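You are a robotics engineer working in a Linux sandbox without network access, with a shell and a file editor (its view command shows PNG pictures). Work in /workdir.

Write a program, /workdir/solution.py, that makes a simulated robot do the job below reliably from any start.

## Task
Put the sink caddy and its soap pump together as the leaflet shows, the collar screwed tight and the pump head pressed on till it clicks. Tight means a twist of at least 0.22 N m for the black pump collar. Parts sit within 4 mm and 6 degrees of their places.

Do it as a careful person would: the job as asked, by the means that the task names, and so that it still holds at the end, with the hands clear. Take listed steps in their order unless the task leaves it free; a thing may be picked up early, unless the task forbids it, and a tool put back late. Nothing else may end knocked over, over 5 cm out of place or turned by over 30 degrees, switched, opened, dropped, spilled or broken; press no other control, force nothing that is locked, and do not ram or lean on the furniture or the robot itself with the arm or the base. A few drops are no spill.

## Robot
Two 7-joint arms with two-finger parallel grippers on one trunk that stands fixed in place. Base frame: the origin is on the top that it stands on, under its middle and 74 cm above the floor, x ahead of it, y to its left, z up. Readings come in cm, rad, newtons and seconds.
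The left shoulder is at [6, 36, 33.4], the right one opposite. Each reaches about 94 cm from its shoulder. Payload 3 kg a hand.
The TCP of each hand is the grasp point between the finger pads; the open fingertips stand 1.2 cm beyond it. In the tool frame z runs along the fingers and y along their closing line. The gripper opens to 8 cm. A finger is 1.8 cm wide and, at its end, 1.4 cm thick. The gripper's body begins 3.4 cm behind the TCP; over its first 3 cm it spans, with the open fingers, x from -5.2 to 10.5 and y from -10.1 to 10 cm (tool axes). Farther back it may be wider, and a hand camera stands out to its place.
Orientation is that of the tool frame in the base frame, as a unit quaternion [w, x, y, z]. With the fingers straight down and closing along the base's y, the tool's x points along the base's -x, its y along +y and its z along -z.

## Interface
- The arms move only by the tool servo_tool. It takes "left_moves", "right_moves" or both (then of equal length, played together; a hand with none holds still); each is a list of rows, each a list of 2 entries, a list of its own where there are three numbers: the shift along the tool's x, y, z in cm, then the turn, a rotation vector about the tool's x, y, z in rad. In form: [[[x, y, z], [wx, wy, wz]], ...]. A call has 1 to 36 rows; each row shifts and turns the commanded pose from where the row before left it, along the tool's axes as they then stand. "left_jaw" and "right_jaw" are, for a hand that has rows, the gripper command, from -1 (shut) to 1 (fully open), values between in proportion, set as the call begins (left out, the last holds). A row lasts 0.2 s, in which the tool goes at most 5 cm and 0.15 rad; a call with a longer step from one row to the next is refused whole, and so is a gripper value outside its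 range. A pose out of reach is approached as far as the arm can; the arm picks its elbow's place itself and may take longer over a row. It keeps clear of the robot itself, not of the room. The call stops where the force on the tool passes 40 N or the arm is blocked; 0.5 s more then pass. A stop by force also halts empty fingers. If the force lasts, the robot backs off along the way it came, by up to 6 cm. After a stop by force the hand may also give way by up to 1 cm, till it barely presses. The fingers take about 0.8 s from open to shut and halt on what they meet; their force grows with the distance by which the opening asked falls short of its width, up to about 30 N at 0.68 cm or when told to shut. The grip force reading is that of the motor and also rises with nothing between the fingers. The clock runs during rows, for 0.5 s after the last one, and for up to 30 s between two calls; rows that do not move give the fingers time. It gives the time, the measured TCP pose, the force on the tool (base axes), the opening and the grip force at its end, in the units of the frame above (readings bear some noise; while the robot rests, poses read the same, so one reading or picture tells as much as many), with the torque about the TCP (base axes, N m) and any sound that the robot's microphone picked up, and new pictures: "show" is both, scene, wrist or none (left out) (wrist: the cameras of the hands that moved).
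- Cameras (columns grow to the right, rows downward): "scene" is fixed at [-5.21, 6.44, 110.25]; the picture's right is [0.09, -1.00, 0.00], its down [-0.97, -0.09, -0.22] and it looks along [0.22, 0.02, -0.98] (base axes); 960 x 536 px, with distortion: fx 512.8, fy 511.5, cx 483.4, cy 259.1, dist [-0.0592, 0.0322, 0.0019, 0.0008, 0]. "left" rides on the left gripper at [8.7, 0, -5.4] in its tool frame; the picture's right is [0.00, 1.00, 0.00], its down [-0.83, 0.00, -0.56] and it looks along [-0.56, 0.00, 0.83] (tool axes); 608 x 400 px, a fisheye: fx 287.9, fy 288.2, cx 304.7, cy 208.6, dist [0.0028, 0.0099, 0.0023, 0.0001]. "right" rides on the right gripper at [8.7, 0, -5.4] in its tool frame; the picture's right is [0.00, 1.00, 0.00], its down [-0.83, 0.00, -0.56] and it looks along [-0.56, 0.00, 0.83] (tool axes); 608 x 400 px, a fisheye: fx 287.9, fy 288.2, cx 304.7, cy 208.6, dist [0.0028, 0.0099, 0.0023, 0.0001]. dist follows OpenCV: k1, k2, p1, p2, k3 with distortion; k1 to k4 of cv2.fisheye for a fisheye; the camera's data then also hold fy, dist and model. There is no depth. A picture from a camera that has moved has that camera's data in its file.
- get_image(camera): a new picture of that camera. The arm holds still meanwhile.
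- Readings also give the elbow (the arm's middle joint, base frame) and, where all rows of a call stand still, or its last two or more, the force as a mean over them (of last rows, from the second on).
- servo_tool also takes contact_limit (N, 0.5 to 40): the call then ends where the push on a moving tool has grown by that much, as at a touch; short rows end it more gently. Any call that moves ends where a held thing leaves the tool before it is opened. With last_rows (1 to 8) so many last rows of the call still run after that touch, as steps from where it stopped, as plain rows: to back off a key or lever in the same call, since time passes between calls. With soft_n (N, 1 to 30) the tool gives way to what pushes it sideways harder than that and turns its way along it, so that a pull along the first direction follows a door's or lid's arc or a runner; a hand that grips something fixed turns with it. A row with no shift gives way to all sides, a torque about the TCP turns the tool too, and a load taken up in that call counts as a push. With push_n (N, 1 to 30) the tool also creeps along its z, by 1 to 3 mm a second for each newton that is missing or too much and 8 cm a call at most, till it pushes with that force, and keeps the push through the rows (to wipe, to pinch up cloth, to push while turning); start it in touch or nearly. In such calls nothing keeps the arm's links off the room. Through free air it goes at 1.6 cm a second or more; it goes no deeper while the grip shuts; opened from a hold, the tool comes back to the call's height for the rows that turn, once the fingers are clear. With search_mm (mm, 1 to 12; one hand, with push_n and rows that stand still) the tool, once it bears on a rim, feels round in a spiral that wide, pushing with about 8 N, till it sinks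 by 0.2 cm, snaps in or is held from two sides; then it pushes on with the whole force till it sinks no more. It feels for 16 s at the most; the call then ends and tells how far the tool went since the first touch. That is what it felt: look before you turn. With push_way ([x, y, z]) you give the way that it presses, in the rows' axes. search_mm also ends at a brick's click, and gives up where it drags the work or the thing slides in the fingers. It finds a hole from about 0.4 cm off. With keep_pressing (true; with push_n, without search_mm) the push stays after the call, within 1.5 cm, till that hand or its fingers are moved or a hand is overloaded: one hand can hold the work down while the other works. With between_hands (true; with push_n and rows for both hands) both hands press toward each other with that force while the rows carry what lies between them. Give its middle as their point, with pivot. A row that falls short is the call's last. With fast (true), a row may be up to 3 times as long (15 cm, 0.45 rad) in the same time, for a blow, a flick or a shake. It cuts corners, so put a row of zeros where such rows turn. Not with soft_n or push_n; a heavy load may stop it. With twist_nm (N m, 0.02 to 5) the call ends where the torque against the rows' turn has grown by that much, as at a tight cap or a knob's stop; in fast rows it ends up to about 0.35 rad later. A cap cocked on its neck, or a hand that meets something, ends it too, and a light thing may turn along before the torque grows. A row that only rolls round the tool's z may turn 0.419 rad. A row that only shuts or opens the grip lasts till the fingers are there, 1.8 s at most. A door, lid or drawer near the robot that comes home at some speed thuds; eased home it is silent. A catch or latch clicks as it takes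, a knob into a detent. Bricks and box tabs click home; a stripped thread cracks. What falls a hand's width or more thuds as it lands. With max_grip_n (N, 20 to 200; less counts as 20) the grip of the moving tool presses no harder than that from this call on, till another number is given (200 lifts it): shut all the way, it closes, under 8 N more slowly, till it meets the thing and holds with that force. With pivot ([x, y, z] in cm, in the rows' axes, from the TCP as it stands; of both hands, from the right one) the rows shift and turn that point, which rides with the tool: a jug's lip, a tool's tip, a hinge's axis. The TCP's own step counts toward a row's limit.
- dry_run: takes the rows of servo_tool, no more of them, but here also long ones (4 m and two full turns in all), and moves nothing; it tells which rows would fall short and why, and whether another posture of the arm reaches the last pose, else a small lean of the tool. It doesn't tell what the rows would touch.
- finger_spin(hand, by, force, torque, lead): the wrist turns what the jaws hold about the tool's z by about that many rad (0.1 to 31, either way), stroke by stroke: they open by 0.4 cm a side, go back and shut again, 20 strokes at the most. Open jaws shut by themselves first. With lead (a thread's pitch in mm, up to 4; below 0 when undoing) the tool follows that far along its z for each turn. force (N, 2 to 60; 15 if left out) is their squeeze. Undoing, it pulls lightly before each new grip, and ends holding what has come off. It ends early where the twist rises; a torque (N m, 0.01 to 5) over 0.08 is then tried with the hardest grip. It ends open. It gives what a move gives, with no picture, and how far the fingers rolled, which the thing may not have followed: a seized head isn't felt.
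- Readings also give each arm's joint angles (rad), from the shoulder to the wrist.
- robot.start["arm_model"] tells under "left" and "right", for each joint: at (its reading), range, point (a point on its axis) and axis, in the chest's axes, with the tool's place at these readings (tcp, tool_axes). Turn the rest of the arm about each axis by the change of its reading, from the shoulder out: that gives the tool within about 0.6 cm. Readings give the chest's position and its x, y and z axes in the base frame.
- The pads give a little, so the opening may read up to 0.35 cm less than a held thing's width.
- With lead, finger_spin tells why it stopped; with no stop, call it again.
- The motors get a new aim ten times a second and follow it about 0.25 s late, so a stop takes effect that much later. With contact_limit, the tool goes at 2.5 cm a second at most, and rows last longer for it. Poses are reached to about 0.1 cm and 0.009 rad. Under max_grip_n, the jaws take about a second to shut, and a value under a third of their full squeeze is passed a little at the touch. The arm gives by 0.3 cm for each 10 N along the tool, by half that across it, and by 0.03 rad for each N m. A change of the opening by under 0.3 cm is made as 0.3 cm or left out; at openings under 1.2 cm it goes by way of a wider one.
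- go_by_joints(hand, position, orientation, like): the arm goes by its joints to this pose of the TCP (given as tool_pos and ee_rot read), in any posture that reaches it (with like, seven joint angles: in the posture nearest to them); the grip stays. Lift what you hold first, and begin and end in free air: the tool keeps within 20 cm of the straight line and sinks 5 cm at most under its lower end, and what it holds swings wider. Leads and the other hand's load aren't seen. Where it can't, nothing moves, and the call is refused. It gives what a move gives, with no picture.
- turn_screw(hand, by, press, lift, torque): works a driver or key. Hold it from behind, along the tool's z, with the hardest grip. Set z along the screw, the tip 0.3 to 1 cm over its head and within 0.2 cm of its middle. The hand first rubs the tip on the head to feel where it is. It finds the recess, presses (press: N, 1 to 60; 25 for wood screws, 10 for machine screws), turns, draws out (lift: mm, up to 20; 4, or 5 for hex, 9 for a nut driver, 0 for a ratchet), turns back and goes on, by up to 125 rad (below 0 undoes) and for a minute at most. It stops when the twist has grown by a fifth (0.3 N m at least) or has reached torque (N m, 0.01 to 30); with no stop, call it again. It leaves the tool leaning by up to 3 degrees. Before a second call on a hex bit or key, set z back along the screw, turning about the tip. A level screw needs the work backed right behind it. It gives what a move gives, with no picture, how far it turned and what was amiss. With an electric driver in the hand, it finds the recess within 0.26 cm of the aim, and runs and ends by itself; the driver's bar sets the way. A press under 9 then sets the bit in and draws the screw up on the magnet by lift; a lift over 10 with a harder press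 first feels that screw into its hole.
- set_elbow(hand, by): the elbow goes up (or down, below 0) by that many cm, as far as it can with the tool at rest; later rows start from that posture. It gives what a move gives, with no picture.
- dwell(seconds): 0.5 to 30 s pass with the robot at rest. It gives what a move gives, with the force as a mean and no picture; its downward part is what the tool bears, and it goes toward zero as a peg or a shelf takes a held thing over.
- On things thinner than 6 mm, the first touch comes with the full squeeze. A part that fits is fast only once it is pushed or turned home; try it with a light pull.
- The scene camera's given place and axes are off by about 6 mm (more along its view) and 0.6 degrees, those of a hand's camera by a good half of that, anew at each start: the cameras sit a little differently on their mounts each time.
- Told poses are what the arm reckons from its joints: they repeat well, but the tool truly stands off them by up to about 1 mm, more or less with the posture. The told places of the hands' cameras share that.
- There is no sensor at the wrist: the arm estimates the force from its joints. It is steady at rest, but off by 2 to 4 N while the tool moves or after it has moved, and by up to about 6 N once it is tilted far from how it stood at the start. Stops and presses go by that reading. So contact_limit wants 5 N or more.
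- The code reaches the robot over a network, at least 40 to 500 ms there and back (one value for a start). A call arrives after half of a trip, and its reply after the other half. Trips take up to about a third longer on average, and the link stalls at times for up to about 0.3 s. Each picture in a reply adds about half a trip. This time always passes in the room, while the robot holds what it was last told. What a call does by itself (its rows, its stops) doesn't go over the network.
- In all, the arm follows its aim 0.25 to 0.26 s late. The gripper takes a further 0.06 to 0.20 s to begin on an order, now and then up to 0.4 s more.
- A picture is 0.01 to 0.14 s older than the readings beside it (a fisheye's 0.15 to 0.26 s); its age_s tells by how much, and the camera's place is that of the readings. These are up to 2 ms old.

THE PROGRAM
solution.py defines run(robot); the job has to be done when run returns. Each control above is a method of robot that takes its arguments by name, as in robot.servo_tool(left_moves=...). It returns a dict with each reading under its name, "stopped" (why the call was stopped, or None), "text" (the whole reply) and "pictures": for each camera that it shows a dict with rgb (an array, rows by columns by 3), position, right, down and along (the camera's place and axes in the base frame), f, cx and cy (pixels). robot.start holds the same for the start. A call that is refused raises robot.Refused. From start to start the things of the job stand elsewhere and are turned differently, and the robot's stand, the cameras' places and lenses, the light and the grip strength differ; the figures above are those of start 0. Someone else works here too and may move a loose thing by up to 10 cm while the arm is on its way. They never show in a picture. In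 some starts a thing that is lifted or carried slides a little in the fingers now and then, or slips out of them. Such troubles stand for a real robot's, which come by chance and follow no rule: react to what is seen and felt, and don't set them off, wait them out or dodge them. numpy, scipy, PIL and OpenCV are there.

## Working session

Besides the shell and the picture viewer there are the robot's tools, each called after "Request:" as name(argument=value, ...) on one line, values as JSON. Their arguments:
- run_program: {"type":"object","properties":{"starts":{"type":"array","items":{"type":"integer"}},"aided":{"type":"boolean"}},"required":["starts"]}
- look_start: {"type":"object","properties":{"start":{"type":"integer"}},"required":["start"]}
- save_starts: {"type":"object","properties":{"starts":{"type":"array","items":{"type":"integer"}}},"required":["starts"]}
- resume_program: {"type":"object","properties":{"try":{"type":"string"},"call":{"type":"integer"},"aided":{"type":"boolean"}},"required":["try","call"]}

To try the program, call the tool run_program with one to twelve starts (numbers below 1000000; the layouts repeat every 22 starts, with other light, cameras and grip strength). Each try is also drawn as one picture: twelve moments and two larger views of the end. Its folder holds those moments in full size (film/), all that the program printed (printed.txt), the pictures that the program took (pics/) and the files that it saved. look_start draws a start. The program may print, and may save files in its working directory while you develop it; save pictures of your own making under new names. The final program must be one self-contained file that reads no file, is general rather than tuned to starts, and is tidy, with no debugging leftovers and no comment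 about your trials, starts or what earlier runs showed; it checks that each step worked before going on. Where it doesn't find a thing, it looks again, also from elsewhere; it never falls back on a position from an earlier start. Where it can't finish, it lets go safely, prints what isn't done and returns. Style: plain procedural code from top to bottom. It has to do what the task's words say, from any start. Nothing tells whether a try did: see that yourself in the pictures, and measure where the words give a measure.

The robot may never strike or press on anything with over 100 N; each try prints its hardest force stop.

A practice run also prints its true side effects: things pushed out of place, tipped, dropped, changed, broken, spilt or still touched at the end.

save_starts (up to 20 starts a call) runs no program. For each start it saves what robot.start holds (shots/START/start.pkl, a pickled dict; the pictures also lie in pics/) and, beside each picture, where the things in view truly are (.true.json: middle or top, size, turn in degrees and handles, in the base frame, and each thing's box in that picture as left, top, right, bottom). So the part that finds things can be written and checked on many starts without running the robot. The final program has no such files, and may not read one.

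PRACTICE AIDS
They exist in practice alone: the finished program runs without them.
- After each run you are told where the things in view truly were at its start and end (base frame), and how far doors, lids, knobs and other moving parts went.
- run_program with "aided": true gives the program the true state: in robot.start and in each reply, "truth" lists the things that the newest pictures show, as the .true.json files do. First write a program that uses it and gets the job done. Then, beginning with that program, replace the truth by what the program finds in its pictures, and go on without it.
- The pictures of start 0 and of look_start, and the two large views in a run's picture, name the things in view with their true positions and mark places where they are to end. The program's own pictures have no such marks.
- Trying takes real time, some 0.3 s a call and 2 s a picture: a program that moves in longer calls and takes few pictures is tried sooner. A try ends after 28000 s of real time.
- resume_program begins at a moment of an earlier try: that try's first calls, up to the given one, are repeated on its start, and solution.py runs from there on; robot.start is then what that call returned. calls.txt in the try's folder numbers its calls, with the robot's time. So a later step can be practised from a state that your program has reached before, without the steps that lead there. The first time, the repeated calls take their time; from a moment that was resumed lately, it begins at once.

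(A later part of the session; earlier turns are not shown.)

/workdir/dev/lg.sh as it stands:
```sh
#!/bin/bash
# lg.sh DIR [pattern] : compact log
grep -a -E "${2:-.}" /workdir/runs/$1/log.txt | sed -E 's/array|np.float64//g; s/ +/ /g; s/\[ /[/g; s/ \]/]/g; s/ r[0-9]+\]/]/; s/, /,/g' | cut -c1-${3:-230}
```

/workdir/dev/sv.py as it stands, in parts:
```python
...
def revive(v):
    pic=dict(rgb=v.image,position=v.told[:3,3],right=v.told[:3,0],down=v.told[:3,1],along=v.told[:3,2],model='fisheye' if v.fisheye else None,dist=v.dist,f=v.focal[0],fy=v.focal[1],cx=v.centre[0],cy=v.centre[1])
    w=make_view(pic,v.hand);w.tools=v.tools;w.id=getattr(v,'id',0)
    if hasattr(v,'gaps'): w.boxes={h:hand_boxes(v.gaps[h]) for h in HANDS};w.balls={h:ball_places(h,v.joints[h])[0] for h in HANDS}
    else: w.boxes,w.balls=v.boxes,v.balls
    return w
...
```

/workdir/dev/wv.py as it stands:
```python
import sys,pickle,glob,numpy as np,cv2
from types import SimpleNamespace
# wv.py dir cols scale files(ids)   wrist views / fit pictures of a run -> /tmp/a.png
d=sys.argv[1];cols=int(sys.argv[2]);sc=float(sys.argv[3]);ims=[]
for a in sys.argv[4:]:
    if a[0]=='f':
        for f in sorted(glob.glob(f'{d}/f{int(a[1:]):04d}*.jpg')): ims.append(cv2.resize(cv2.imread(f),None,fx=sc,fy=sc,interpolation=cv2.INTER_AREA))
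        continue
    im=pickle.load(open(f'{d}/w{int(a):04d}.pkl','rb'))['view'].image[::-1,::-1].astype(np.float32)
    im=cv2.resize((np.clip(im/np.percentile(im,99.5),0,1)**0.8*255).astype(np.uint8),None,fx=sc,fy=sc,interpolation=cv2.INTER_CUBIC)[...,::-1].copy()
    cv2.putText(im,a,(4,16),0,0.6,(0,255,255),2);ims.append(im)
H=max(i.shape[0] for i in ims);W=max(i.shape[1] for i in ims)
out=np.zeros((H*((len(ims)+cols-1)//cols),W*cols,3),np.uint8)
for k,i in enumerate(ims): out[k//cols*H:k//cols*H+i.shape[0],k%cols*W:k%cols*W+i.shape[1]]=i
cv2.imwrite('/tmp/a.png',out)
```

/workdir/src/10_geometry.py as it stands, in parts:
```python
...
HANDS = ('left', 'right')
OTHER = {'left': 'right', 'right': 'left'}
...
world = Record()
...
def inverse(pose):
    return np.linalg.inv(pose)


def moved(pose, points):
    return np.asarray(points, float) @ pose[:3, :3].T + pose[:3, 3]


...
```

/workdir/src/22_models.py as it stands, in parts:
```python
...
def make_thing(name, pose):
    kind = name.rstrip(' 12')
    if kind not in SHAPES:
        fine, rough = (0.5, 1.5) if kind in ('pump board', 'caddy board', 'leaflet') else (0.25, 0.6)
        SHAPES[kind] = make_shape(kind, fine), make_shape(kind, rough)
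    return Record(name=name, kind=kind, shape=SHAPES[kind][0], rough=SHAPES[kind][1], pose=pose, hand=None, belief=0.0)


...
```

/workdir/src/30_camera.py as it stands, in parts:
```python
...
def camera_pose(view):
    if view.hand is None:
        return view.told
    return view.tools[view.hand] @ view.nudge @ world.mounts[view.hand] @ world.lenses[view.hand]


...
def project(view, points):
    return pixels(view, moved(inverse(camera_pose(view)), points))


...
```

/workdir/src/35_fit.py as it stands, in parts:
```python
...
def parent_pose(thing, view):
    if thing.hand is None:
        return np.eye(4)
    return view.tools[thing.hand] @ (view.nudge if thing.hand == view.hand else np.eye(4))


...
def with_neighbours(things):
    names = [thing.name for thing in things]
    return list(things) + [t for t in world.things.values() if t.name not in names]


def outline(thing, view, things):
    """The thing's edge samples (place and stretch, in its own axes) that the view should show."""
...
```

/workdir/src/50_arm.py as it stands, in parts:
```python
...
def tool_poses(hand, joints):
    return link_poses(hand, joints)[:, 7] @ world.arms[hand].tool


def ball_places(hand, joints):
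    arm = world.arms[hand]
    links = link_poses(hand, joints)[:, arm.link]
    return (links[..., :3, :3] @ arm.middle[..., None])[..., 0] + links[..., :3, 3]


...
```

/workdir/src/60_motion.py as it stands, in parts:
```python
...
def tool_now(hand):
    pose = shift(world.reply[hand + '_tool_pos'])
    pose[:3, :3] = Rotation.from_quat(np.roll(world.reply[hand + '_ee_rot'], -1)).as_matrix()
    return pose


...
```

```bash
cd /workdir && dev/lg.sh 017_start22 '.' 260 | sed -n '/MARK collar/,/MARK head/p' | grep -v ' watch ' | tail -18; dev/lg.sh 017_start23 'slid|searched' 600 | sed -E 's/stopped in row.*tool got/STOP/' | head -12
```

```text
[192 t424] base [33.96 5.74 1.13] -0.11 0.75 0.77 800.07 base=[34.0,5.8,1.2] y-90.0 t0
[197 t436] in hand collar ((0.72),([0.33,0.09,0.99]),0) ((0.65),([0.33,0.1 ,0.99]),0) ((0.64),([0.33,0.09,1.01]),1)
[197 t436] both collar [32.65 15.49 19.02] s0.80 lean[-0.19 0.09] barrel [32.55 15.62 7.52] s0.51 lean[0.61 -0.04] TRUE collar=[32.7,15.6,18.9] y-8.0 t1 barrel=[32.6,15.6,7.5] y-105.0 t0
[197 t436] miss collar [-0.04 0.13 -0.59]
[200 t438] in hand collar ((0.76),([0.34,0.1 ,0.98]),0) ((0.68),([0.34,0.1 ,0.98]),0) ((0.69),([0.34,0.1 ,0.98]),0)
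[200 t438] both collar [32.58 15.63 18.35] s0.84 lean[-0.04 0.04] barrel [32.53 15.6 7.5] s0.53 lean[0.58 -0.02] TRUE collar=[32.6,15.7,18.3] y-8.0 t1 barrel=[32.6,15.6,7.5] y-105.0 t0
[200 t438] miss collar [0. -0.03 0.06]
[202 t444] slid collar None short 0.14 [-0.1 -2.8 5.] [0.05 -0.05 0.14]
[207 t450] base [33.94 5.76 1.13] -0.08 0.78 0.81 1928.49 base=[34.0,5.8,1.2] y-90.0 t0
[207 t450] after collar [32.71 15.62 13.35] s0.77 lean[-0.33 0.48] [0.76 0.23 0.69] [0.15 -0.01 0.94] 0.01 TRUE collar=[32.7,15.6,13.3] y-8.0 t0
[212 t483] spin [32.63 15.64 13.93] 5.74 fingers rolled: 6.301 | strokes: 3
[213 t515] spin [32.58 15.65 13.64] 5.74 fingers rolled: 6.301 | strokes: 3
[215 t547] spin [32.67 15.66 13.32] 5.74 fingers rolled: 6.301 | strokes: 3
[217 t547] STOP finger_spin the twist at the wrist rose to the torque asked for
[217 t562] spin [32.61 15.67 13.67] 5.68 fingers rolled: 0.035 | strokes: 2 | stopped: the twist at the wrist rose to the torque asked for
[224 t572] base [33.93 5.81 1.13] -0.01 0.69 0.78 3569.68 base=[34.0,5.8,1.2] y-90.0 t0
[224 t572] after collar [32.66 15.68 12.45] s0.67 lean[0.41 0.12] [0.75 0.67 0.67 0.67] [0.13 0. 0.05] 0.01 TRUE collar=[32.6,15.6,12.4] y-15.0 t0
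[224 t572] === MARK head
[60 t159] slid bottle STOP short -0.03 [-1.4 1.4 -1.9] [0. -0.03 -0.03]
[88 t231] slid barrel None short 0.13 [0.9 1.2 2.] [0.07 0.05 0.13]
[121 t306] slid ball None short 0.07 [-1.3 2. 0.2] [0.05 0.02 0.07]
[153 t395] slid spring STOP short 0.74 [-0.3 2.3 2.4] [0.1 -0.02 0.74]
[154 t406] searched stopped in row 2 (left hand): it sank and bears again,or is held from two sides; the commanded pose is now the measured one short -0.17 [0.5 2.4 2.6] [0.51 0.01 -0.17] left joints allow a turn about the tool's z of: [3.84,-1.745] | the left tool went since the first touch: [0.4,0.03,-0.9] | stopped in row 2 (left hand): it sank and bears again,or is held from two sides; the commanded pose is now the measured one
[178 t455] slid plunger STOP short 1.39 [1. 1. 1.8] [0.03 -0.02 1.39]
[179 t460] searched stopped in row 2 (left hand): it sank and bears again,or is held from two sides; the commanded pose is now the measured one short 0.08 [1.3 2. 3.5] [0.35 -0.12 0.08] left joints allow a turn about the tool's z of: [4.712,-1.92] | the left tool went since the first touch: [0.27,-0.08,-1.28] | stopped in row 2 (left hand): it sank and bears again,or is held from two sides; the commanded pose is now the measured one
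[203 t541] slid collar STOP short 0.66 [1.2 1.6 0.2] [0.1 0.03 0.66]
[204 t558] searched None short 0.31 [1.6 -8.1 8.3] [-0.28 0.41 0.31] left joints allow a turn about the tool's z of: [3.84,-1.745] | the left tool went since the first touch: [-0.4,0.42,-0.34]
[221 t590] slid collar STOP short 1.93 [0.8 3.1 -0.4] [0.06 0.02 1.93]
[222 t607] searched None short 1.96 [0.4 0.9 4.5] [0.02 0.01 1.96] left joints allow a turn about the tool's z of: [3.491,-2.094] | the left tool went since the first touch: [-0.05,0.02,0.05]
[234 t628] slid collar STOP short 2.01 [2.1 2.5 -3.3] [-0.1 0.17 2.01]
```

```bash
cd /workdir && dev/lg.sh 017_start23 '.' 260 | sed -n '/MARK ball/,/MARK collar/p' | grep -a -E 'both|after|plan|slid|miss|bore|MOVED' | sed -E 's/stopped in row.*/STOP/' | head -40
```

```text
[93 t237] plan ball ('left',(2.6),([-0. ,0. ,1.7]),([0.,0.,-1.]),([0.25,-0. ,-0.09,2.85,0.69,0.41,-2.32]))
[113 t295] both ball [32.86 20.49 15.34] s0.63 lean[14.49 0.29] barrel [32.62 20.58 7.49] s0.51 lean[0.55 0.31] TRUE ball=[32.5,20.6,15.2] y-76.0 t2 barrel=[32.7,20.7,7.5] y-106.0 t0
[113 t295] miss ball [-0.19 0.12 -0.73]
[116 t298] both ball [32.94 20.6 14.71] s0.66 lean[12.99 0.33] barrel [32.58 20.59 7.48] s0.57 lean[0.48 0.28] TRUE ball=[32.4,20.7,14.5] y-76.0 t2 barrel=[32.7,20.7,7.5] y-106.0 t0
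[116 t298] miss ball [-0.32 0.01 -0.12]
[119 t302] both ball [32.69 20.63 14.62] s0.57 lean[12.58 0.34] barrel [32.59 20.59 7.46] s0.58 lean[0.36 0.25] TRUE ball=[32.1,20.7,14.4] y-76.0 t2 barrel=[32.7,20.7,7.5] y-106.0 t0
[119 t302] miss ball [-0.07 -0.02 -0.04]
[121 t306] slid ball None short 0.07 [-1.3 2. 0.2] [0.05 0.02 0.07]
[126 t320] bore barrel [32.59 20.59 7.46] s0.22 lean[0.36 0.25] 0.0 TRUE barrel=[32.7,20.7,7.5] y-106.0 t0
[126 t320] plan spring ('left',(2.1),([0.25,0. ,2.48]),([-0.5 ,0. ,-0.87]),([0.23,0.01,-0.17,2.79,-0.47,0.81,-0.31]))
[145 t382] both spring [32.55 20.8 15.57] s0.45 lean[1.02 -0.04] barrel [32.31 20.71 7.44] s0.36 lean[0.37 0.27] TRUE spring=[32.4,20.7,15.8] y122.0 t3 barrel=[32.7,20.7,7.5] y-106.0 t0
[145 t382] miss spring [-0.18 -0.06 -0.63]
[148 t386] both spring [32.44 20.73 14.85] s0.50 lean[-0.59 -0.17] barrel [32.28 20.74 7.44] s0.34 lean[0.38 0.29] TRUE spring=[32.2,20.7,15.2] y122.0 t4 barrel=[32.7,20.7,7.5] y-106.0 t0
[148 t386] miss spring [-0.13 0.03 0.09]
[151 t389] both spring [32.38 20.75 14.86] s0.46 lean[-0.24 -0.41] barrel [32.28 20.71 7.45] s0.34 lean[0.38 0.3] TRUE spring=[32.1,20.7,15.3] y122.0 t4 barrel=[32.7,20.7,7.5] y-106.0 t0
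[151 t389] miss spring [-0.07 -0.02 0.08]
[153 t395] slid spring STOP
[159 t415] bore barrel [32.28 20.71 7.45] s0.37 lean[0.38 0.3] 0.15 TRUE barrel=[32.6,20.6,7.5] y-107.0 t0
[159 t415] plan plunger ('left',(1.0),([0.13,0. ,4.18]),([-0.26,0. ,-0.97]),([-0.05,0.22,-0.01,2.37,0.08,0.81,0.15]))
[176 t450] both plunger [32.33 20.76 16.78] s0.67 lean[-0.32 0.58] barrel [32.22 20.74 7.38] s0.35 lean[0.4 0.29] TRUE plunger=[32.4,20.7,16.8] y152.0 t0 barrel=[32.6,20.6,7.5] y-107.0 t0
[176 t450] miss plunger [-0.08 0.04 -0.85]
[178 t455] slid plunger STOP
[184 t467] after plunger [32.55 20.73 14.21] s0.54 lean[0.22 1.27] [0.54 0.5] [0.29 -0.02 -0.03] 0.02 TRUE plunger=[32.6,20.7,14.4] y151.0 t1
```

```bash
cd /workdir && python dev/wv.py runs/017_start23 2 0.9 f113 f119 f145 f151 f176 f201 f126 f159
```

```text
(no output)
```

View /tmp/a.png

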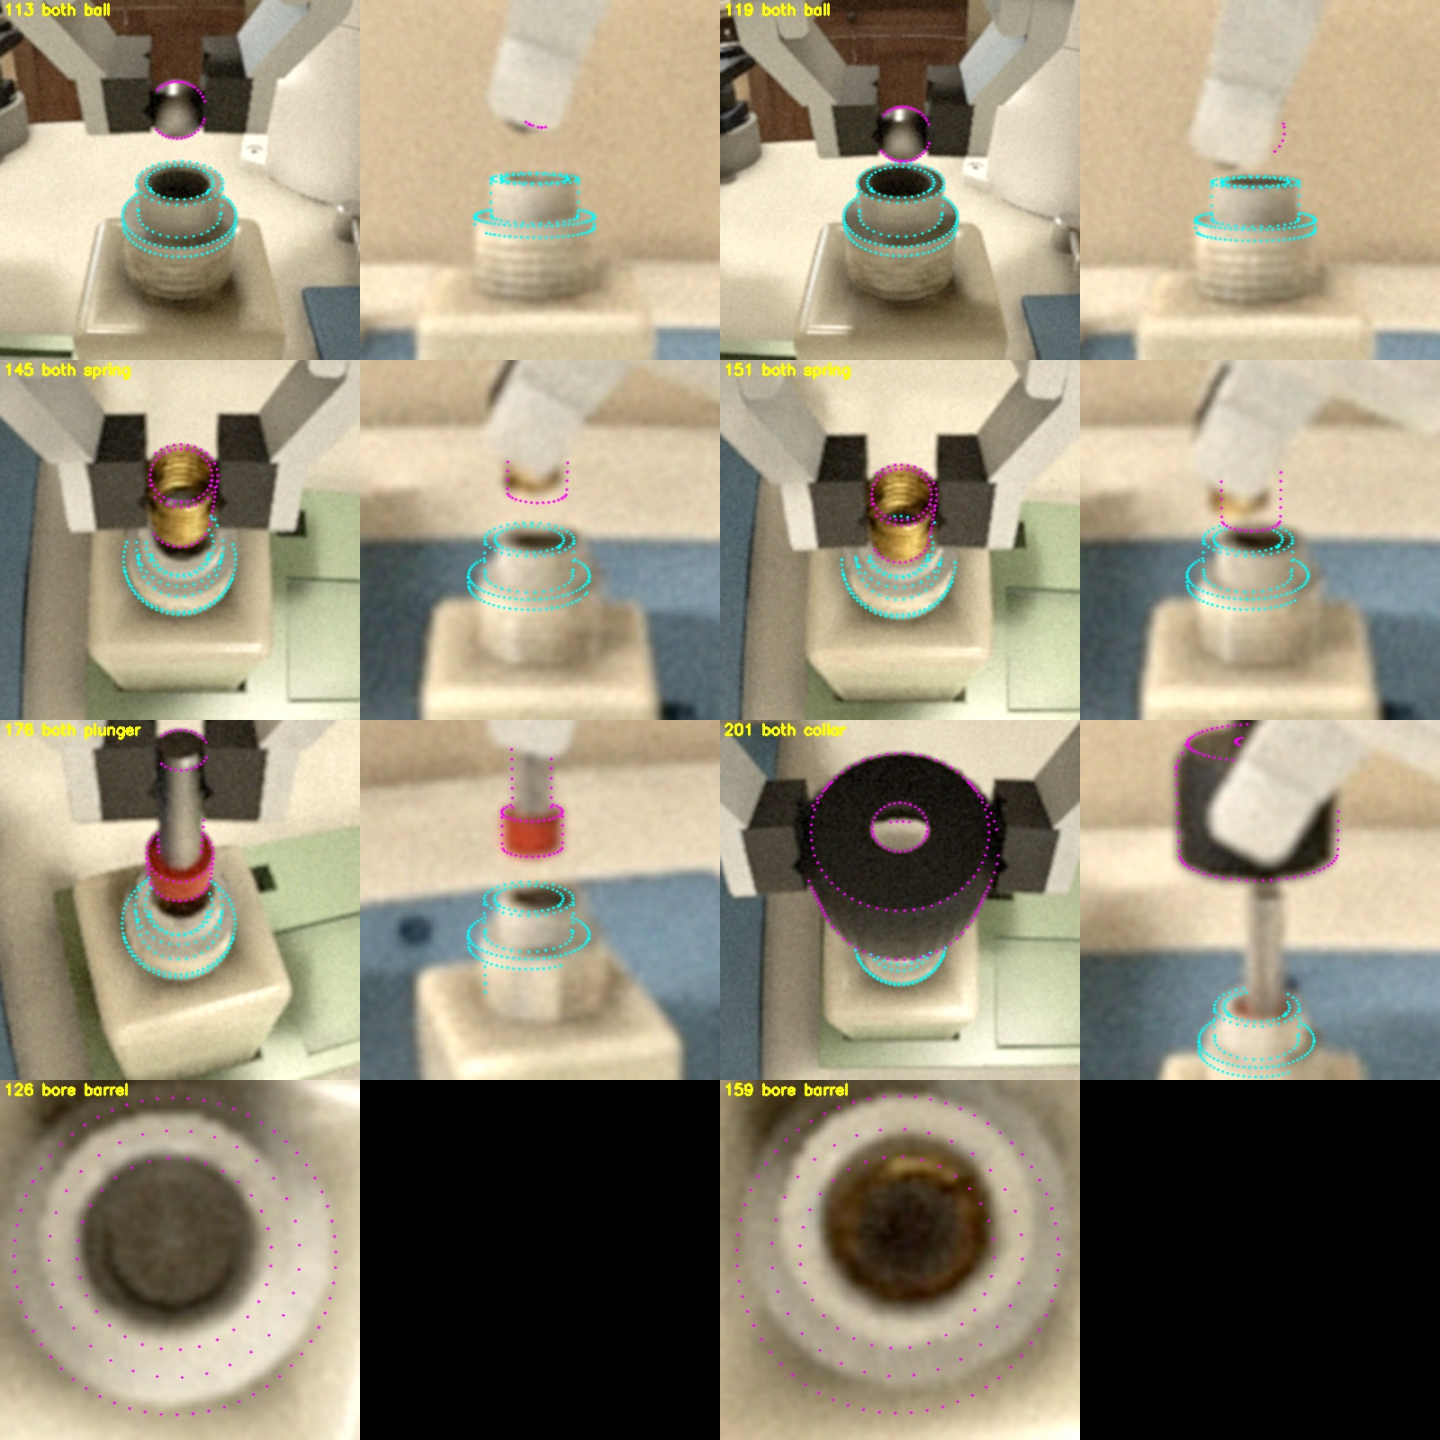

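```bash
cd /workdir
cat > dev/bench.py <<'E'
# replay helpers for runs made with dev/harness.py
import re
exec(open('/workdir/dev/sv.py').read())
def open_run(d):
    d='/workdir/runs/'+d;ck=sorted(glob.glob(d+'/ck_*.pkl'))
    c=pickle.load(open(ck[0],'rb'));vars(world).update(c['w']);world.reply=dict(c['reply']);world.things={}
    R=Record(d=d,log=open(d+'/log.txt',errors='ignore').read().split('\n'),ids=sorted(int(f[-8:-4]) for f in glob.glob(d+'/w*.pkl')),cache={})
    return R
def events(R,pat):
    out=[]
    for l in R.log:
        m=re.match(r'\[(\d+) t\d+ r\d+\] (.*)',l)
        if m and re.match(pat,m[2]): out.append((int(m[1]),m[2]))
    return out
def raw(R,i): return pickle.load(open('%s/w%04d.pkl'%(R.d,i),'rb'))
def getview(R,i):
    if i not in R.cache:
        w=world.whites;world.whites={k:[] for k in w};R.cache[i]=revive(raw(R,i)['view']);world.whites=w
        if len(R.cache)>25: R.cache.pop(next(iter(R.cache)))
    R.cache[i].nudge=np.eye(4);return R.cache[i]
def state(R,i):
    c=raw(R,i);world.things={};world.mounts=c['mounts'];R.truth=c['truth']
    for n,dd in c['things'].items():
        world.things[n]=make_thing(n,dd['pose']);vars(world.things[n]).update(dd)
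    world.reply=dict(world.reply)
    for h in HANDS:
        T=c['view'].tools[h];world.reply[h+'_tool_pos']=T[:3,3];world.reply[h+'_ee_rot']=np.roll(Rotation.from_matrix(T[:3,:3]).as_quat(),1);world.reply[h+'_finger_gap']=8
    return world.things
def true_mid(R,n): return np.array(R.truth[n]['centre'])
def crop(things,view,c,r=4.5,px=400):
    uv=project(view,c);h=int(np.clip(r/np.linalg.norm(camera_pose(view)[:3,3]-c)*290,20,199))
    x,y=np.clip(uv-h,0,[608-2*h,400-2*h]).astype(int);im=view.image[y:y+2*h,x:x+2*h].astype(np.float32);sc=px/(2*h)
    im=cv2.resize((np.clip(im/np.percentile(im,99.5),0,1)**0.8*255).astype(np.uint8),(px,px),interpolation=cv2.INTER_CUBIC)
    for t in things:
        s=outline(t,view,with_neighbours(things))
        if len(s[0]):
            for u,v in (project(view,moved(parent_pose(t,view)@t.pose,s[0]))-[x,y]+0.5)*sc-0.5: cv2.circle(im,(int(u*4),int(v*4)),4,(255,0,255) if t is things[0] else (0,255,255),-1,cv2.LINE_AA,2)
    return np.ascontiguousarray(im[::-1,::-1,::-1])
def tile(ims,cols,f='/tmp/a.png'):
    H,W=ims[0].shape[:2];out=np.zeros((H*((len(ims)+cols-1)//cols),W*cols,3),np.uint8)
    for k,i in enumerate(ims): out[k//cols*H:k//cols*H+H,k%cols*W:k%cols*W+W]=i
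    cv2.imwrite(f,out)
E
cat > /tmp/b1.py <<'E'
exec(open('/workdir/dev/bench.py').read())
for d in ('017_start22','017_start23','017_start27'):
    R=open_run(d)
    for n,txt in events(R,'gripped')[:6]:
        name=txt.split()[1];ids=[i for i in R.ids if i>n]
        T=state(R,ids[0]);t=T[name]
        if not t.hand: continue
        prior=moved(t.pose,t.shape.middle);hand=t.hand;tru=[];est=[]
        for i in ids:
            T=state(R,i);t=T[name]
            if not t.hand or len(tru)>7: break
            tru.append(moved(inverse(tool_now(hand)),true_mid(R,name)));est.append(moved(t.pose,t.shape.middle))
        print(d[-2:],name,'prior-true',prior-np.mean(tru,0),'sd',np.std(tru,0),'last est-true',est[-1]-np.mean(tru,0))
    for n,txt in events(R,'(both|after) '):
        m=re.findall(r'(\w+) \[([-\d. ]+)\] s([\d.]+)',txt);tr_=dict(re.findall(r'(\w+)=(\[[^\]]*\])',txt))
        if n<215: print('   ',n,txt.split()[0],*['%s %s s%s'%(a,np.fromstring(b,sep=' ')-eval(tr_[a]),s) for a,b,s in m])
E
OPENBLAS_NUM_THREADS=1 python /tmp/b1.py 2>&1 | sed -E 's/ +/ /g'
```

```text
22 bottle prior-true [-0.1 0.01 0. ] sd [0.03 0.01 0.01] last est-true [-0.07 0.07 0. ]
22 barrel prior-true [ 0.02 -0.02 0. ] sd [0.01 0.01 0.03] last est-true [-0.08 0.04 0.02]
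22 ball prior-true [-0.17 -0.03 -0. ] sd [0.02 0.02 0.03] last est-true [ 0.32 0.03 -0.31]
22 spring prior-true [-0.06 -0.01 0.06] sd [0.04 0.03 0.03] last est-true [-0.4 0.1 0.19]
22 plunger prior-true [0.09 0.01 0.03] sd [0.04 0.01 0.02] last est-true [ 0.02 0.05 -0.08]
22 collar prior-true [ 0.03 -0.07 0.04] sd [0.04 0.06 0.02] last est-true [ 0.01 0.03 -0.08]
 56 both bottle [ 0.06 0.06 -0.06] s0.70 base [ 0.04 0.07 -0.07] s0.65
 63 after bottle [ 0.12 0.01 -0.05] s0.80
 80 both barrel [ 0.04 0.03 -0.01] s0.68 bottle [ 0.12 -0.01 -0.06] s0.77
 83 both barrel [0.08 0.02 0. ] s0.69 bottle [ 0.11 0.02 -0.07] s0.76
 86 both barrel [0.09 0.04 0.02] s0.69 bottle [ 0.12 0.02 -0.07] s0.76
 93 after barrel [ 0.03 0.06 -0.01] s0.57
 110 both ball [-0.24 0. 0.36] s0.69 barrel [0.04 0.08 0.03] s0.60
 113 both ball [-0.24 0.03 0.44] s0.70 barrel [0.04 0.08 0.01] s0.63
 139 both spring [ 0.41 0.11 -0.13] s0.51 barrel [-0.08 0.14 0.01] s0.63
 142 both spring [ 0.41 0.12 -0.22] s0.55 barrel [-0.08 0.13 0.02] s0.74
 168 both plunger [-0.01 -0.04 0.11] s0.77 barrel [-0.04 -0.08 0.02] s0.56
 171 both plunger [-0.03 -0.07 0.04] s0.78 barrel [-0.06 -0.09 0. ] s0.57
 178 after plunger [ 0.06 -0.07 0.01] s0.63
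 197 both collar [-0.05 -0.11 0.12] s0.80 barrel [-0.05 0.02 0.02] s0.51
 200 both collar [-0.02 -0.07 0.05] s0.84 barrel [-0.07 0. 0. ] s0.53
 207 after collar [0.01 0.02 0.05] s0.77
23 bottle prior-true [-0.04 -0.05 0.01] sd [0.02 0.03 0.02] last est-true [ 0.01 0.01 -0.03]
23 barrel prior-true [ 0.02 -0.03 -0.03] sd [0.01 0.01 0.04] last est-true [-0.05 -0.01 -0.01]
23 ball prior-true [-0.12 0.01 0.03] sd [0.03 0.03 0.03] last est-true [ 0.43 0.08 -0.36]
23 spring prior-true [-0.11 -0.04 0.01] sd [0.02 0.03 0.03] last est-true [-0.37 0.05 0.22]
23 plunger prior-true [-0.07 -0.03 0.08] sd [0.03 0.01 0.01] last est-true [-0.16 0.03 0.15]
23 collar prior-true [-0.08 -0.04 0.03] sd [0.05 0.04 0.02] last est-true [-0.08 0.02 -0. ]
 58 both bottle [ 0.01 -0.01 -0.12] s0.56 base [-0.09 0.04 -0.08] s0.58
 67 after bottle [-0.01 0.02 -0.02] s0.73
 86 both barrel [0. 0.01 0.05] s0.59 bottle [0.02 0.04 0.03] s0.70
 93 after barrel [-0.08 -0.06 0.05] s0.55
 113 both ball [ 0.36 -0.11 0.14] s0.63 barrel [-0.08 -0.12 -0.01] s0.51
 116 both ball [ 0.54 -0.1 0.21] s0.66 barrel [-0.12 -0.11 -0.02] s0.57
 119 both ball [ 0.59 -0.07 0.22] s0.57 barrel [-0.11 -0.11 -0.04] s0.58
 145 both spring [ 0.15 0.1 -0.23] s0.45 barrel [-0.39 0.01 -0.06] s0.36
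 148 both spring [ 0.24 0.03 -0.35] s0.50 barrel [-0.42 0.04 -0.06] s0.34
 151 both spring [ 0.28 0.05 -0.44] s0.46 barrel [-0.42 0.01 -0.05] s0.34
 176 both plunger [-0.07 0.06 -0.02] s0.67 barrel [-0.38 0.14 -0.12] s0.35
 184 after plunger [-0.05 0.03 -0.19] s0.54
 201 both collar [0.01 0.01 0.02] s0.64 barrel [-0.25 -0.05 -0.1 ] s0.44
27 bottle prior-true [-0.07 0.03 -0.07] sd [0.04 0.01 0.04] last est-true [-0.01 0.08 -0.04]
27 barrel prior-true [-0.05 -0.06 -0.08] sd [0.03 0.04 0.02] last est-true [-0.07 -0.01 -0.12]
27 ball prior-true [-0.23 -0.01 0.06] sd [0.04 0.04 0.03] last est-true [-1.82 0.06 1.39]
 57 both bottle [ 0.01 0.07 -0.09] s0.55 base [-0.1 0.14 -0.02] s0.60
 64 after bottle [0.03 0. 0.04] s0.83
 81 both barrel [ 0.01 -0.05 0.09] s0.72 bottle [ 0.05 -0.01 0.04] s0.69
 88 after barrel [-0.05 -0.04 0.04] s0.52
 125 both ball [-2.08 0. -0.87] s0.36 barrel [-0.07 -0.02 0.05] s0.58
 128 both ball [-2.09 -0.06 -0.82] s0.38 barrel [-0.06 -0.05 0.07] s0.61
```

```bash
cd /workdir && dev/lg.sh 017_start27 '.' 200 | sed -n '/MARK ball/,$p' | grep -a -v -E ' watch | try | guess ' | sed -n '1,24p'; cat > /tmp/c1.py <<'E'
exec(open('/workdir/dev/bench.py').read())
import itertools
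for d in ('017_start22','017_start23'):
    R=open_run(d);seen=[]
    for n,txt in events(R,'glide missed'):
        if 'body' not in txt: continue
        hand=txt.split()[2];q=np.fromstring(re.findall(r'\[([^\]]*)\]',txt)[2],sep=' ')
        if any(np.abs(q-p).max()<0.06 for p in seen): continue
        seen.append(q);arm=world.arms[hand];b=ball_places(hand,q)[0]
        D_=cdist(b,b)-arm.radius-arm.radius[:,None];D_[arm.link[:,None]-arm.link<3]=99
        k=np.dstack(np.unravel_index(np.argsort(D_.ravel())[:4],D_.shape))[0]
        print(hand,q,'tool',tool_poses(hand,q)[0,:3,3],[(int(arm.link[i]),int(i),int(arm.link[j]),int(j),round(D_[i,j],1)) for i,j in k])
        mast=np.hypot(b[:,0]+1,b[:,1])-arm.radius;i=np.where(arm.link>1,mast,99).argmin();print('   mast',arm.link[i],b[i],mast[i])
        o=world.arms[OTHER[hand]];ob=ball_places(OTHER[hand],o.rest)[0];A=cdist(b,ob)-arm.radius[:,None]-o.radius;i,j=np.unravel_index(A.argmin(),A.shape);print('   other',arm.link[i],b[i],o.link[j],ob[j],A[i,j])
E
OPENBLAS_NUM_THREADS=1 python /tmp/c1.py 2>&1 | sed -E 's/ +/ /g; s/np.float64//g'
```

```text
[88 t197] === MARK ball
[88 t197] plan ball ('left',(1.3),([-0. ,0. ,1.35]),([0.,0.,-1.]),([-0.09,0.22,-0. ,2.51,0.39,0.57,-1.13]))
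[91 t210] confirm ball [48.64 36.8 1.43] s0.48 lean[5.88 12.37] 0.48 0.71 TRUE ball=[48.6,36.7,1.5] y-89.0 t0
[93 t213] confirm ball [48.65 36.81 1.44] s0.41 lean[5.87 12.38] 0.37 0.71 TRUE ball=[48.6,36.7,1.5] y-89.0 t0
[93 t213] TROUBLE ball the ball is not where it was
[104 t239] search ball 0.71 [48.51 36.87 1.46] 0.02 TRUE ball=[48.6,36.7,1.5] y-89.0 t0
[108 t254] search ball 0.65 [48.57 36.76 1.46] 0.08 TRUE ball=[48.6,36.7,1.5] y-89.0 t0
[108 t254] plan ball ('left',(1.4),([-0. ,0. ,1.35]),([0.,0.,-1.]),([0.02,0.16,-0.03,2.64,0.02,0.34,-0.03]))
[111 t264] confirm ball [48.57 36.81 1.46] s0.29 lean[0.07 0.05] 0.48 0.65 TRUE ball=[48.6,36.7,1.5] y-89.0 t0
[113 t267] confirm ball [48.78 36.83 1.46] s0.31 lean[0.07 0.06] 0.44 0.65 TRUE ball=[48.6,36.7,1.5] y-89.0 t0
[115 t271] gripped ball 1.26 1.4 [0.5 0.5 0.]
[117 t272] in hand ball ((0.47),([0.2 ,-0.01,0.53]),0) ((0.57),([-1.47,0.01,1.92]),-2)
[120 t283] in hand ball ((0.51),([-1.45,0.04,2.03]),0) ((0.5),([-1.84,0.04,2.25]),-1)
[120 t283] base [33.7 10.85 1.18] -0.03 0.46 0.85 1956.14 base=[34.0,10.8,1.2] y-90.0 t0
[125 t293] in hand ball ((0.35),([-1.56,0.07,1.99]),0) ((0.32),([-1.85,0.05,2.23]),1)
[125 t293] both ball [32.22 20.7 15.33] s0.36 lean[15.47 0.39] barrel [32.53 20.68 7.55] s0.58 lean[-0.09 -0.18] TRUE ball=[34.3,20.7,16.2] y90.0 t15 barrel=[32.6,20.7,7.5] y-109.0 t0
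[125 t293] miss ball [0.3 -0.04 -0.67]
[128 t296] in hand ball ((0.39),([-1.58,0.07,2.01]),0) ((0.33),([-1.77,0.06,2.17]),0)
[128 t296] both ball [32.51 20.64 14.68] s0.38 lean[14.91 0.38] barrel [32.54 20.65 7.57] s0.61 lean[-0.09 -0.16] TRUE ball=[34.6,20.7,15.5] y90.0 t15 barrel=[32.6,20.7,7.5] y-109.0 t0
[128 t296] miss ball [0.02 -0. -0.01]
[130 t300] slid ball None short -0.06 [0.3 1.2 0.2] [-0.01 0.02 -0.06]
[131 t300] SOUND servo_tool thud
[135 t312] bore barrel [32.54 20.65 7.57] s0.25 lean[-0.09 -0.16] 0.0 thud TRUE barrel=[32.5,20.7,7.5] y-110.0 t0
[135 t312] plan ball None
left [-1.8 0.46 1.35 2.9 2.41 -0.5 1.19] tool [17.73 43.29 8.45] [(6, 26, 1, 4, (2.6)), (5, 20, 1, 4, (2.6)), (6, 27, 1, 4, (3.3)), (6, 25, 1, 4, (3.8))]
 mast 2 [ 5. 40.33 42.35] 34.178182092666546
 other 1 [-0.32 34.53 33.39] 1 [ 6.03 -29.49 33.39] 51.13605112850803
left [-1.42 0.35 1.07 2.86 2.56 -0.44 0.81] tool [18.08 42.5 7.74] [(6, 26, 1, 4, (4.1)), (7, 39, 0, 0, (4.6)), (6, 27, 1, 4, (4.6)), (7, 30, 0, 1, (4.6))]
 mast 2 [ 6.52 39.4 42.78] 33.51268273016787
 other 1 [12.43 35.04 33.39] 1 [ 6.03 -29.49 33.39] 51.642062573968786
left [-1.5 0.33 1.07 2.85 2.63 -0.44 0.8 ] tool [17.93 43.05 8.13] [(6, 26, 1, 4, (3.9)), (7, 30, 0, 1, (4.5)), (6, 27, 1, 4, (4.5)), (7, 38, 0, 0, (4.6))]
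 mast 2 [ 6.24 39.24 42.85] 33.304948819582364
 other 0 [-0.99 36.01 5.39] 0 [ -0.97 -35.99 5.39] 52.000005759999766
left [-1.44 0.32 1.03 2.85 2.64 -0.43 0.77] tool [17.96 42.87 7.98] [(6, 26, 1, 4, (4.0)), (7, 30, 0, 1, (4.5)), (7, 38, 0, 0, (4.6)), (6, 27, 1, 4, (4.7))]
 mast 2 [ 6.42 39.13 42.88] 33.22660148625975
 other 1 [12.45 35.17 33.39] 1 [ 6.03 -29.49 33.39] 51.77194796568034
left [-1.48 0.24 0.94 2.83 2.87 -0.42 0.6 ] tool [18.2 43.23 8.86] [(6, 26, 1, 4, (3.8)), (7, 30, 0, 1, (4.4)), (7, 28, 0, 1, (4.5)), (7, 38, 0, 0, (4.6))]
 mast 2 [ 6.22 38.38 43.1 ] 32.45197288458376
 other 0 [-0.99 36.01 5.39] 0 [ -0.97 -35.99 5.39] 52.000005759999766
left [-1.57 0.32 1.09 2.85 2.68 -0.45 0.77] tool [17.54 43.09 8.56] [(6, 26, 1, 4, (3.5)), (7, 30, 0, 1, (4.2)), (7, 38, 0, 0, (4.3)), (6, 27, 1, 4, (4.3))]
 mast 2 [ 6.01 39.16 42.88] 33.179213003359344
 other 0 [-0.99 36.01 5.39] 0 [ -0.97 -35.99 5.39] 52.000005759999766
right [ 0.6 1.09 0.99 1.53 -0.72 1. -1.2 ] tool [18.01 32.74 10.56] [(5, 17, 2, 9, (21.2)), (5, 16, 2, 9, (22.5)), (7, 35, 4, 14, (22.8)), (3, 10, 0, 2, (24.4))]
 mast 5 [21.87 7.94 39.52] 19.605738566625114
 other 5 [17.91 22.44 31.58] 1 [ 6. 29.49 33.38] 2.1574503105098426
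```

```bash
cd /workdir; for s in 22 23 27; do dev/lg.sh 017_start$s '\] base ' 90 | head -11 | cut -d' ' -f1,4-9 | tr '\n' ';'; echo; done; python - <<'E'
import pickle,glob,numpy as np
from scipy.spatial.transform import Rotation
np.set_printoptions(precision=2,suppress=True)
for s in (22,23,27):
    c=pickle.load(open(sorted(glob.glob(f'/workdir/runs/017_start{s}/ck_*'))[0],'rb'))
    print(s,[(h,m[:3,3],np.degrees(Rotation.from_matrix(m[:3,:3]).as_rotvec())) for h,m in c['w']['mounts'].items()])
E
```

```text
[51 [34. 5.87 1.13] 0.3 0.67 0.77;[56 bottle [32.66 15.66 9.14] s0.70 lean[0.29;[63 [33.96 5.83 1.13] -0.24 0.59 0.73;[75 [33.96 5.69 1.13] 0.2 0.61 0.72;[93 [33.92 5.81 1.13] -0.05 0.66 0.82;[105 [33.9 5.72 1.13] 0.13 0.65 0.73;[134 [33.87 5.84 1.13] 0.06 0.81 0.87;[163 [33.91 5.79 1.13] 0.02 0.71 0.86;[178 [33.93 5.72 1.13] -0.02 0.72 0.8;[192 [33.96 5.74 1.13] -0.11 0.75 0.77;[207 [33.94 5.76 1.13] -0.08 0.78 0.81;
[51 [33.87 10.85 1.12] -0.04 0.59 0.62;[58 bottle [32.61 20.69 9.08] s0.56 lean[-0.01;[67 [33.81 10.76 1.12] -0.03 0.51 0.66;[80 [33.9 10.78 1.12] -0.38 0.57 0.61;[93 [33.88 10.77 1.12] -0.19 0.6 0.62;[108 [33.92 10.67 1.12] 0.04 0.6 0.74;[140 [33.83 10.81 1.12] 0.15 0.67 0.68;[171 [33.91 10.81 1.12] -0.06 0.57 0.61;[184 [33.87 10.78 1.12] -0.19 0.56 0.61;[196 [33.95 10.76 1.12] -0.4 0.64 0.67;[212 [33.83 10.81 1.12] -0.12 0.29 0.37;
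[52 [33.9 10.89 1.17] 0.15 0.69 0.79;[57 bottle [32.61 20.77 9.11] s0.55 lean[0.13;[64 [33.86 10.85 1.18] -0.09 0.6 0.74;[76 [33.92 10.83 1.18] 0.11 0.68 0.75;[88 [33.87 10.78 1.18] 0.02 0.68 0.75;[120 [33.7 10.85 1.18] -0.03 0.46 0.85;
22 [('left', array([-0.02, -0.  , -0.19]), array([-0.1 , -0.11, -0.09])), ('right', array([ 0.09, -0.21, -0.11]), array([ 0.03, -0.22, -0.01]))]
23 [('left', array([-0.19,  0.08, -0.22]), array([-0.14,  0.22,  0.24])), ('right', array([-0.38,  0.42, -0.26]), array([0.19, 0.11, 0.59]))]
27 [('left', array([0.11, 0.06, 0.01]), array([ 0.06, -0.08,  0.1 ])), ('right', array([ 0.04, -0.08, -0.26]), array([0.1 , 0.35, 0.35]))]
```

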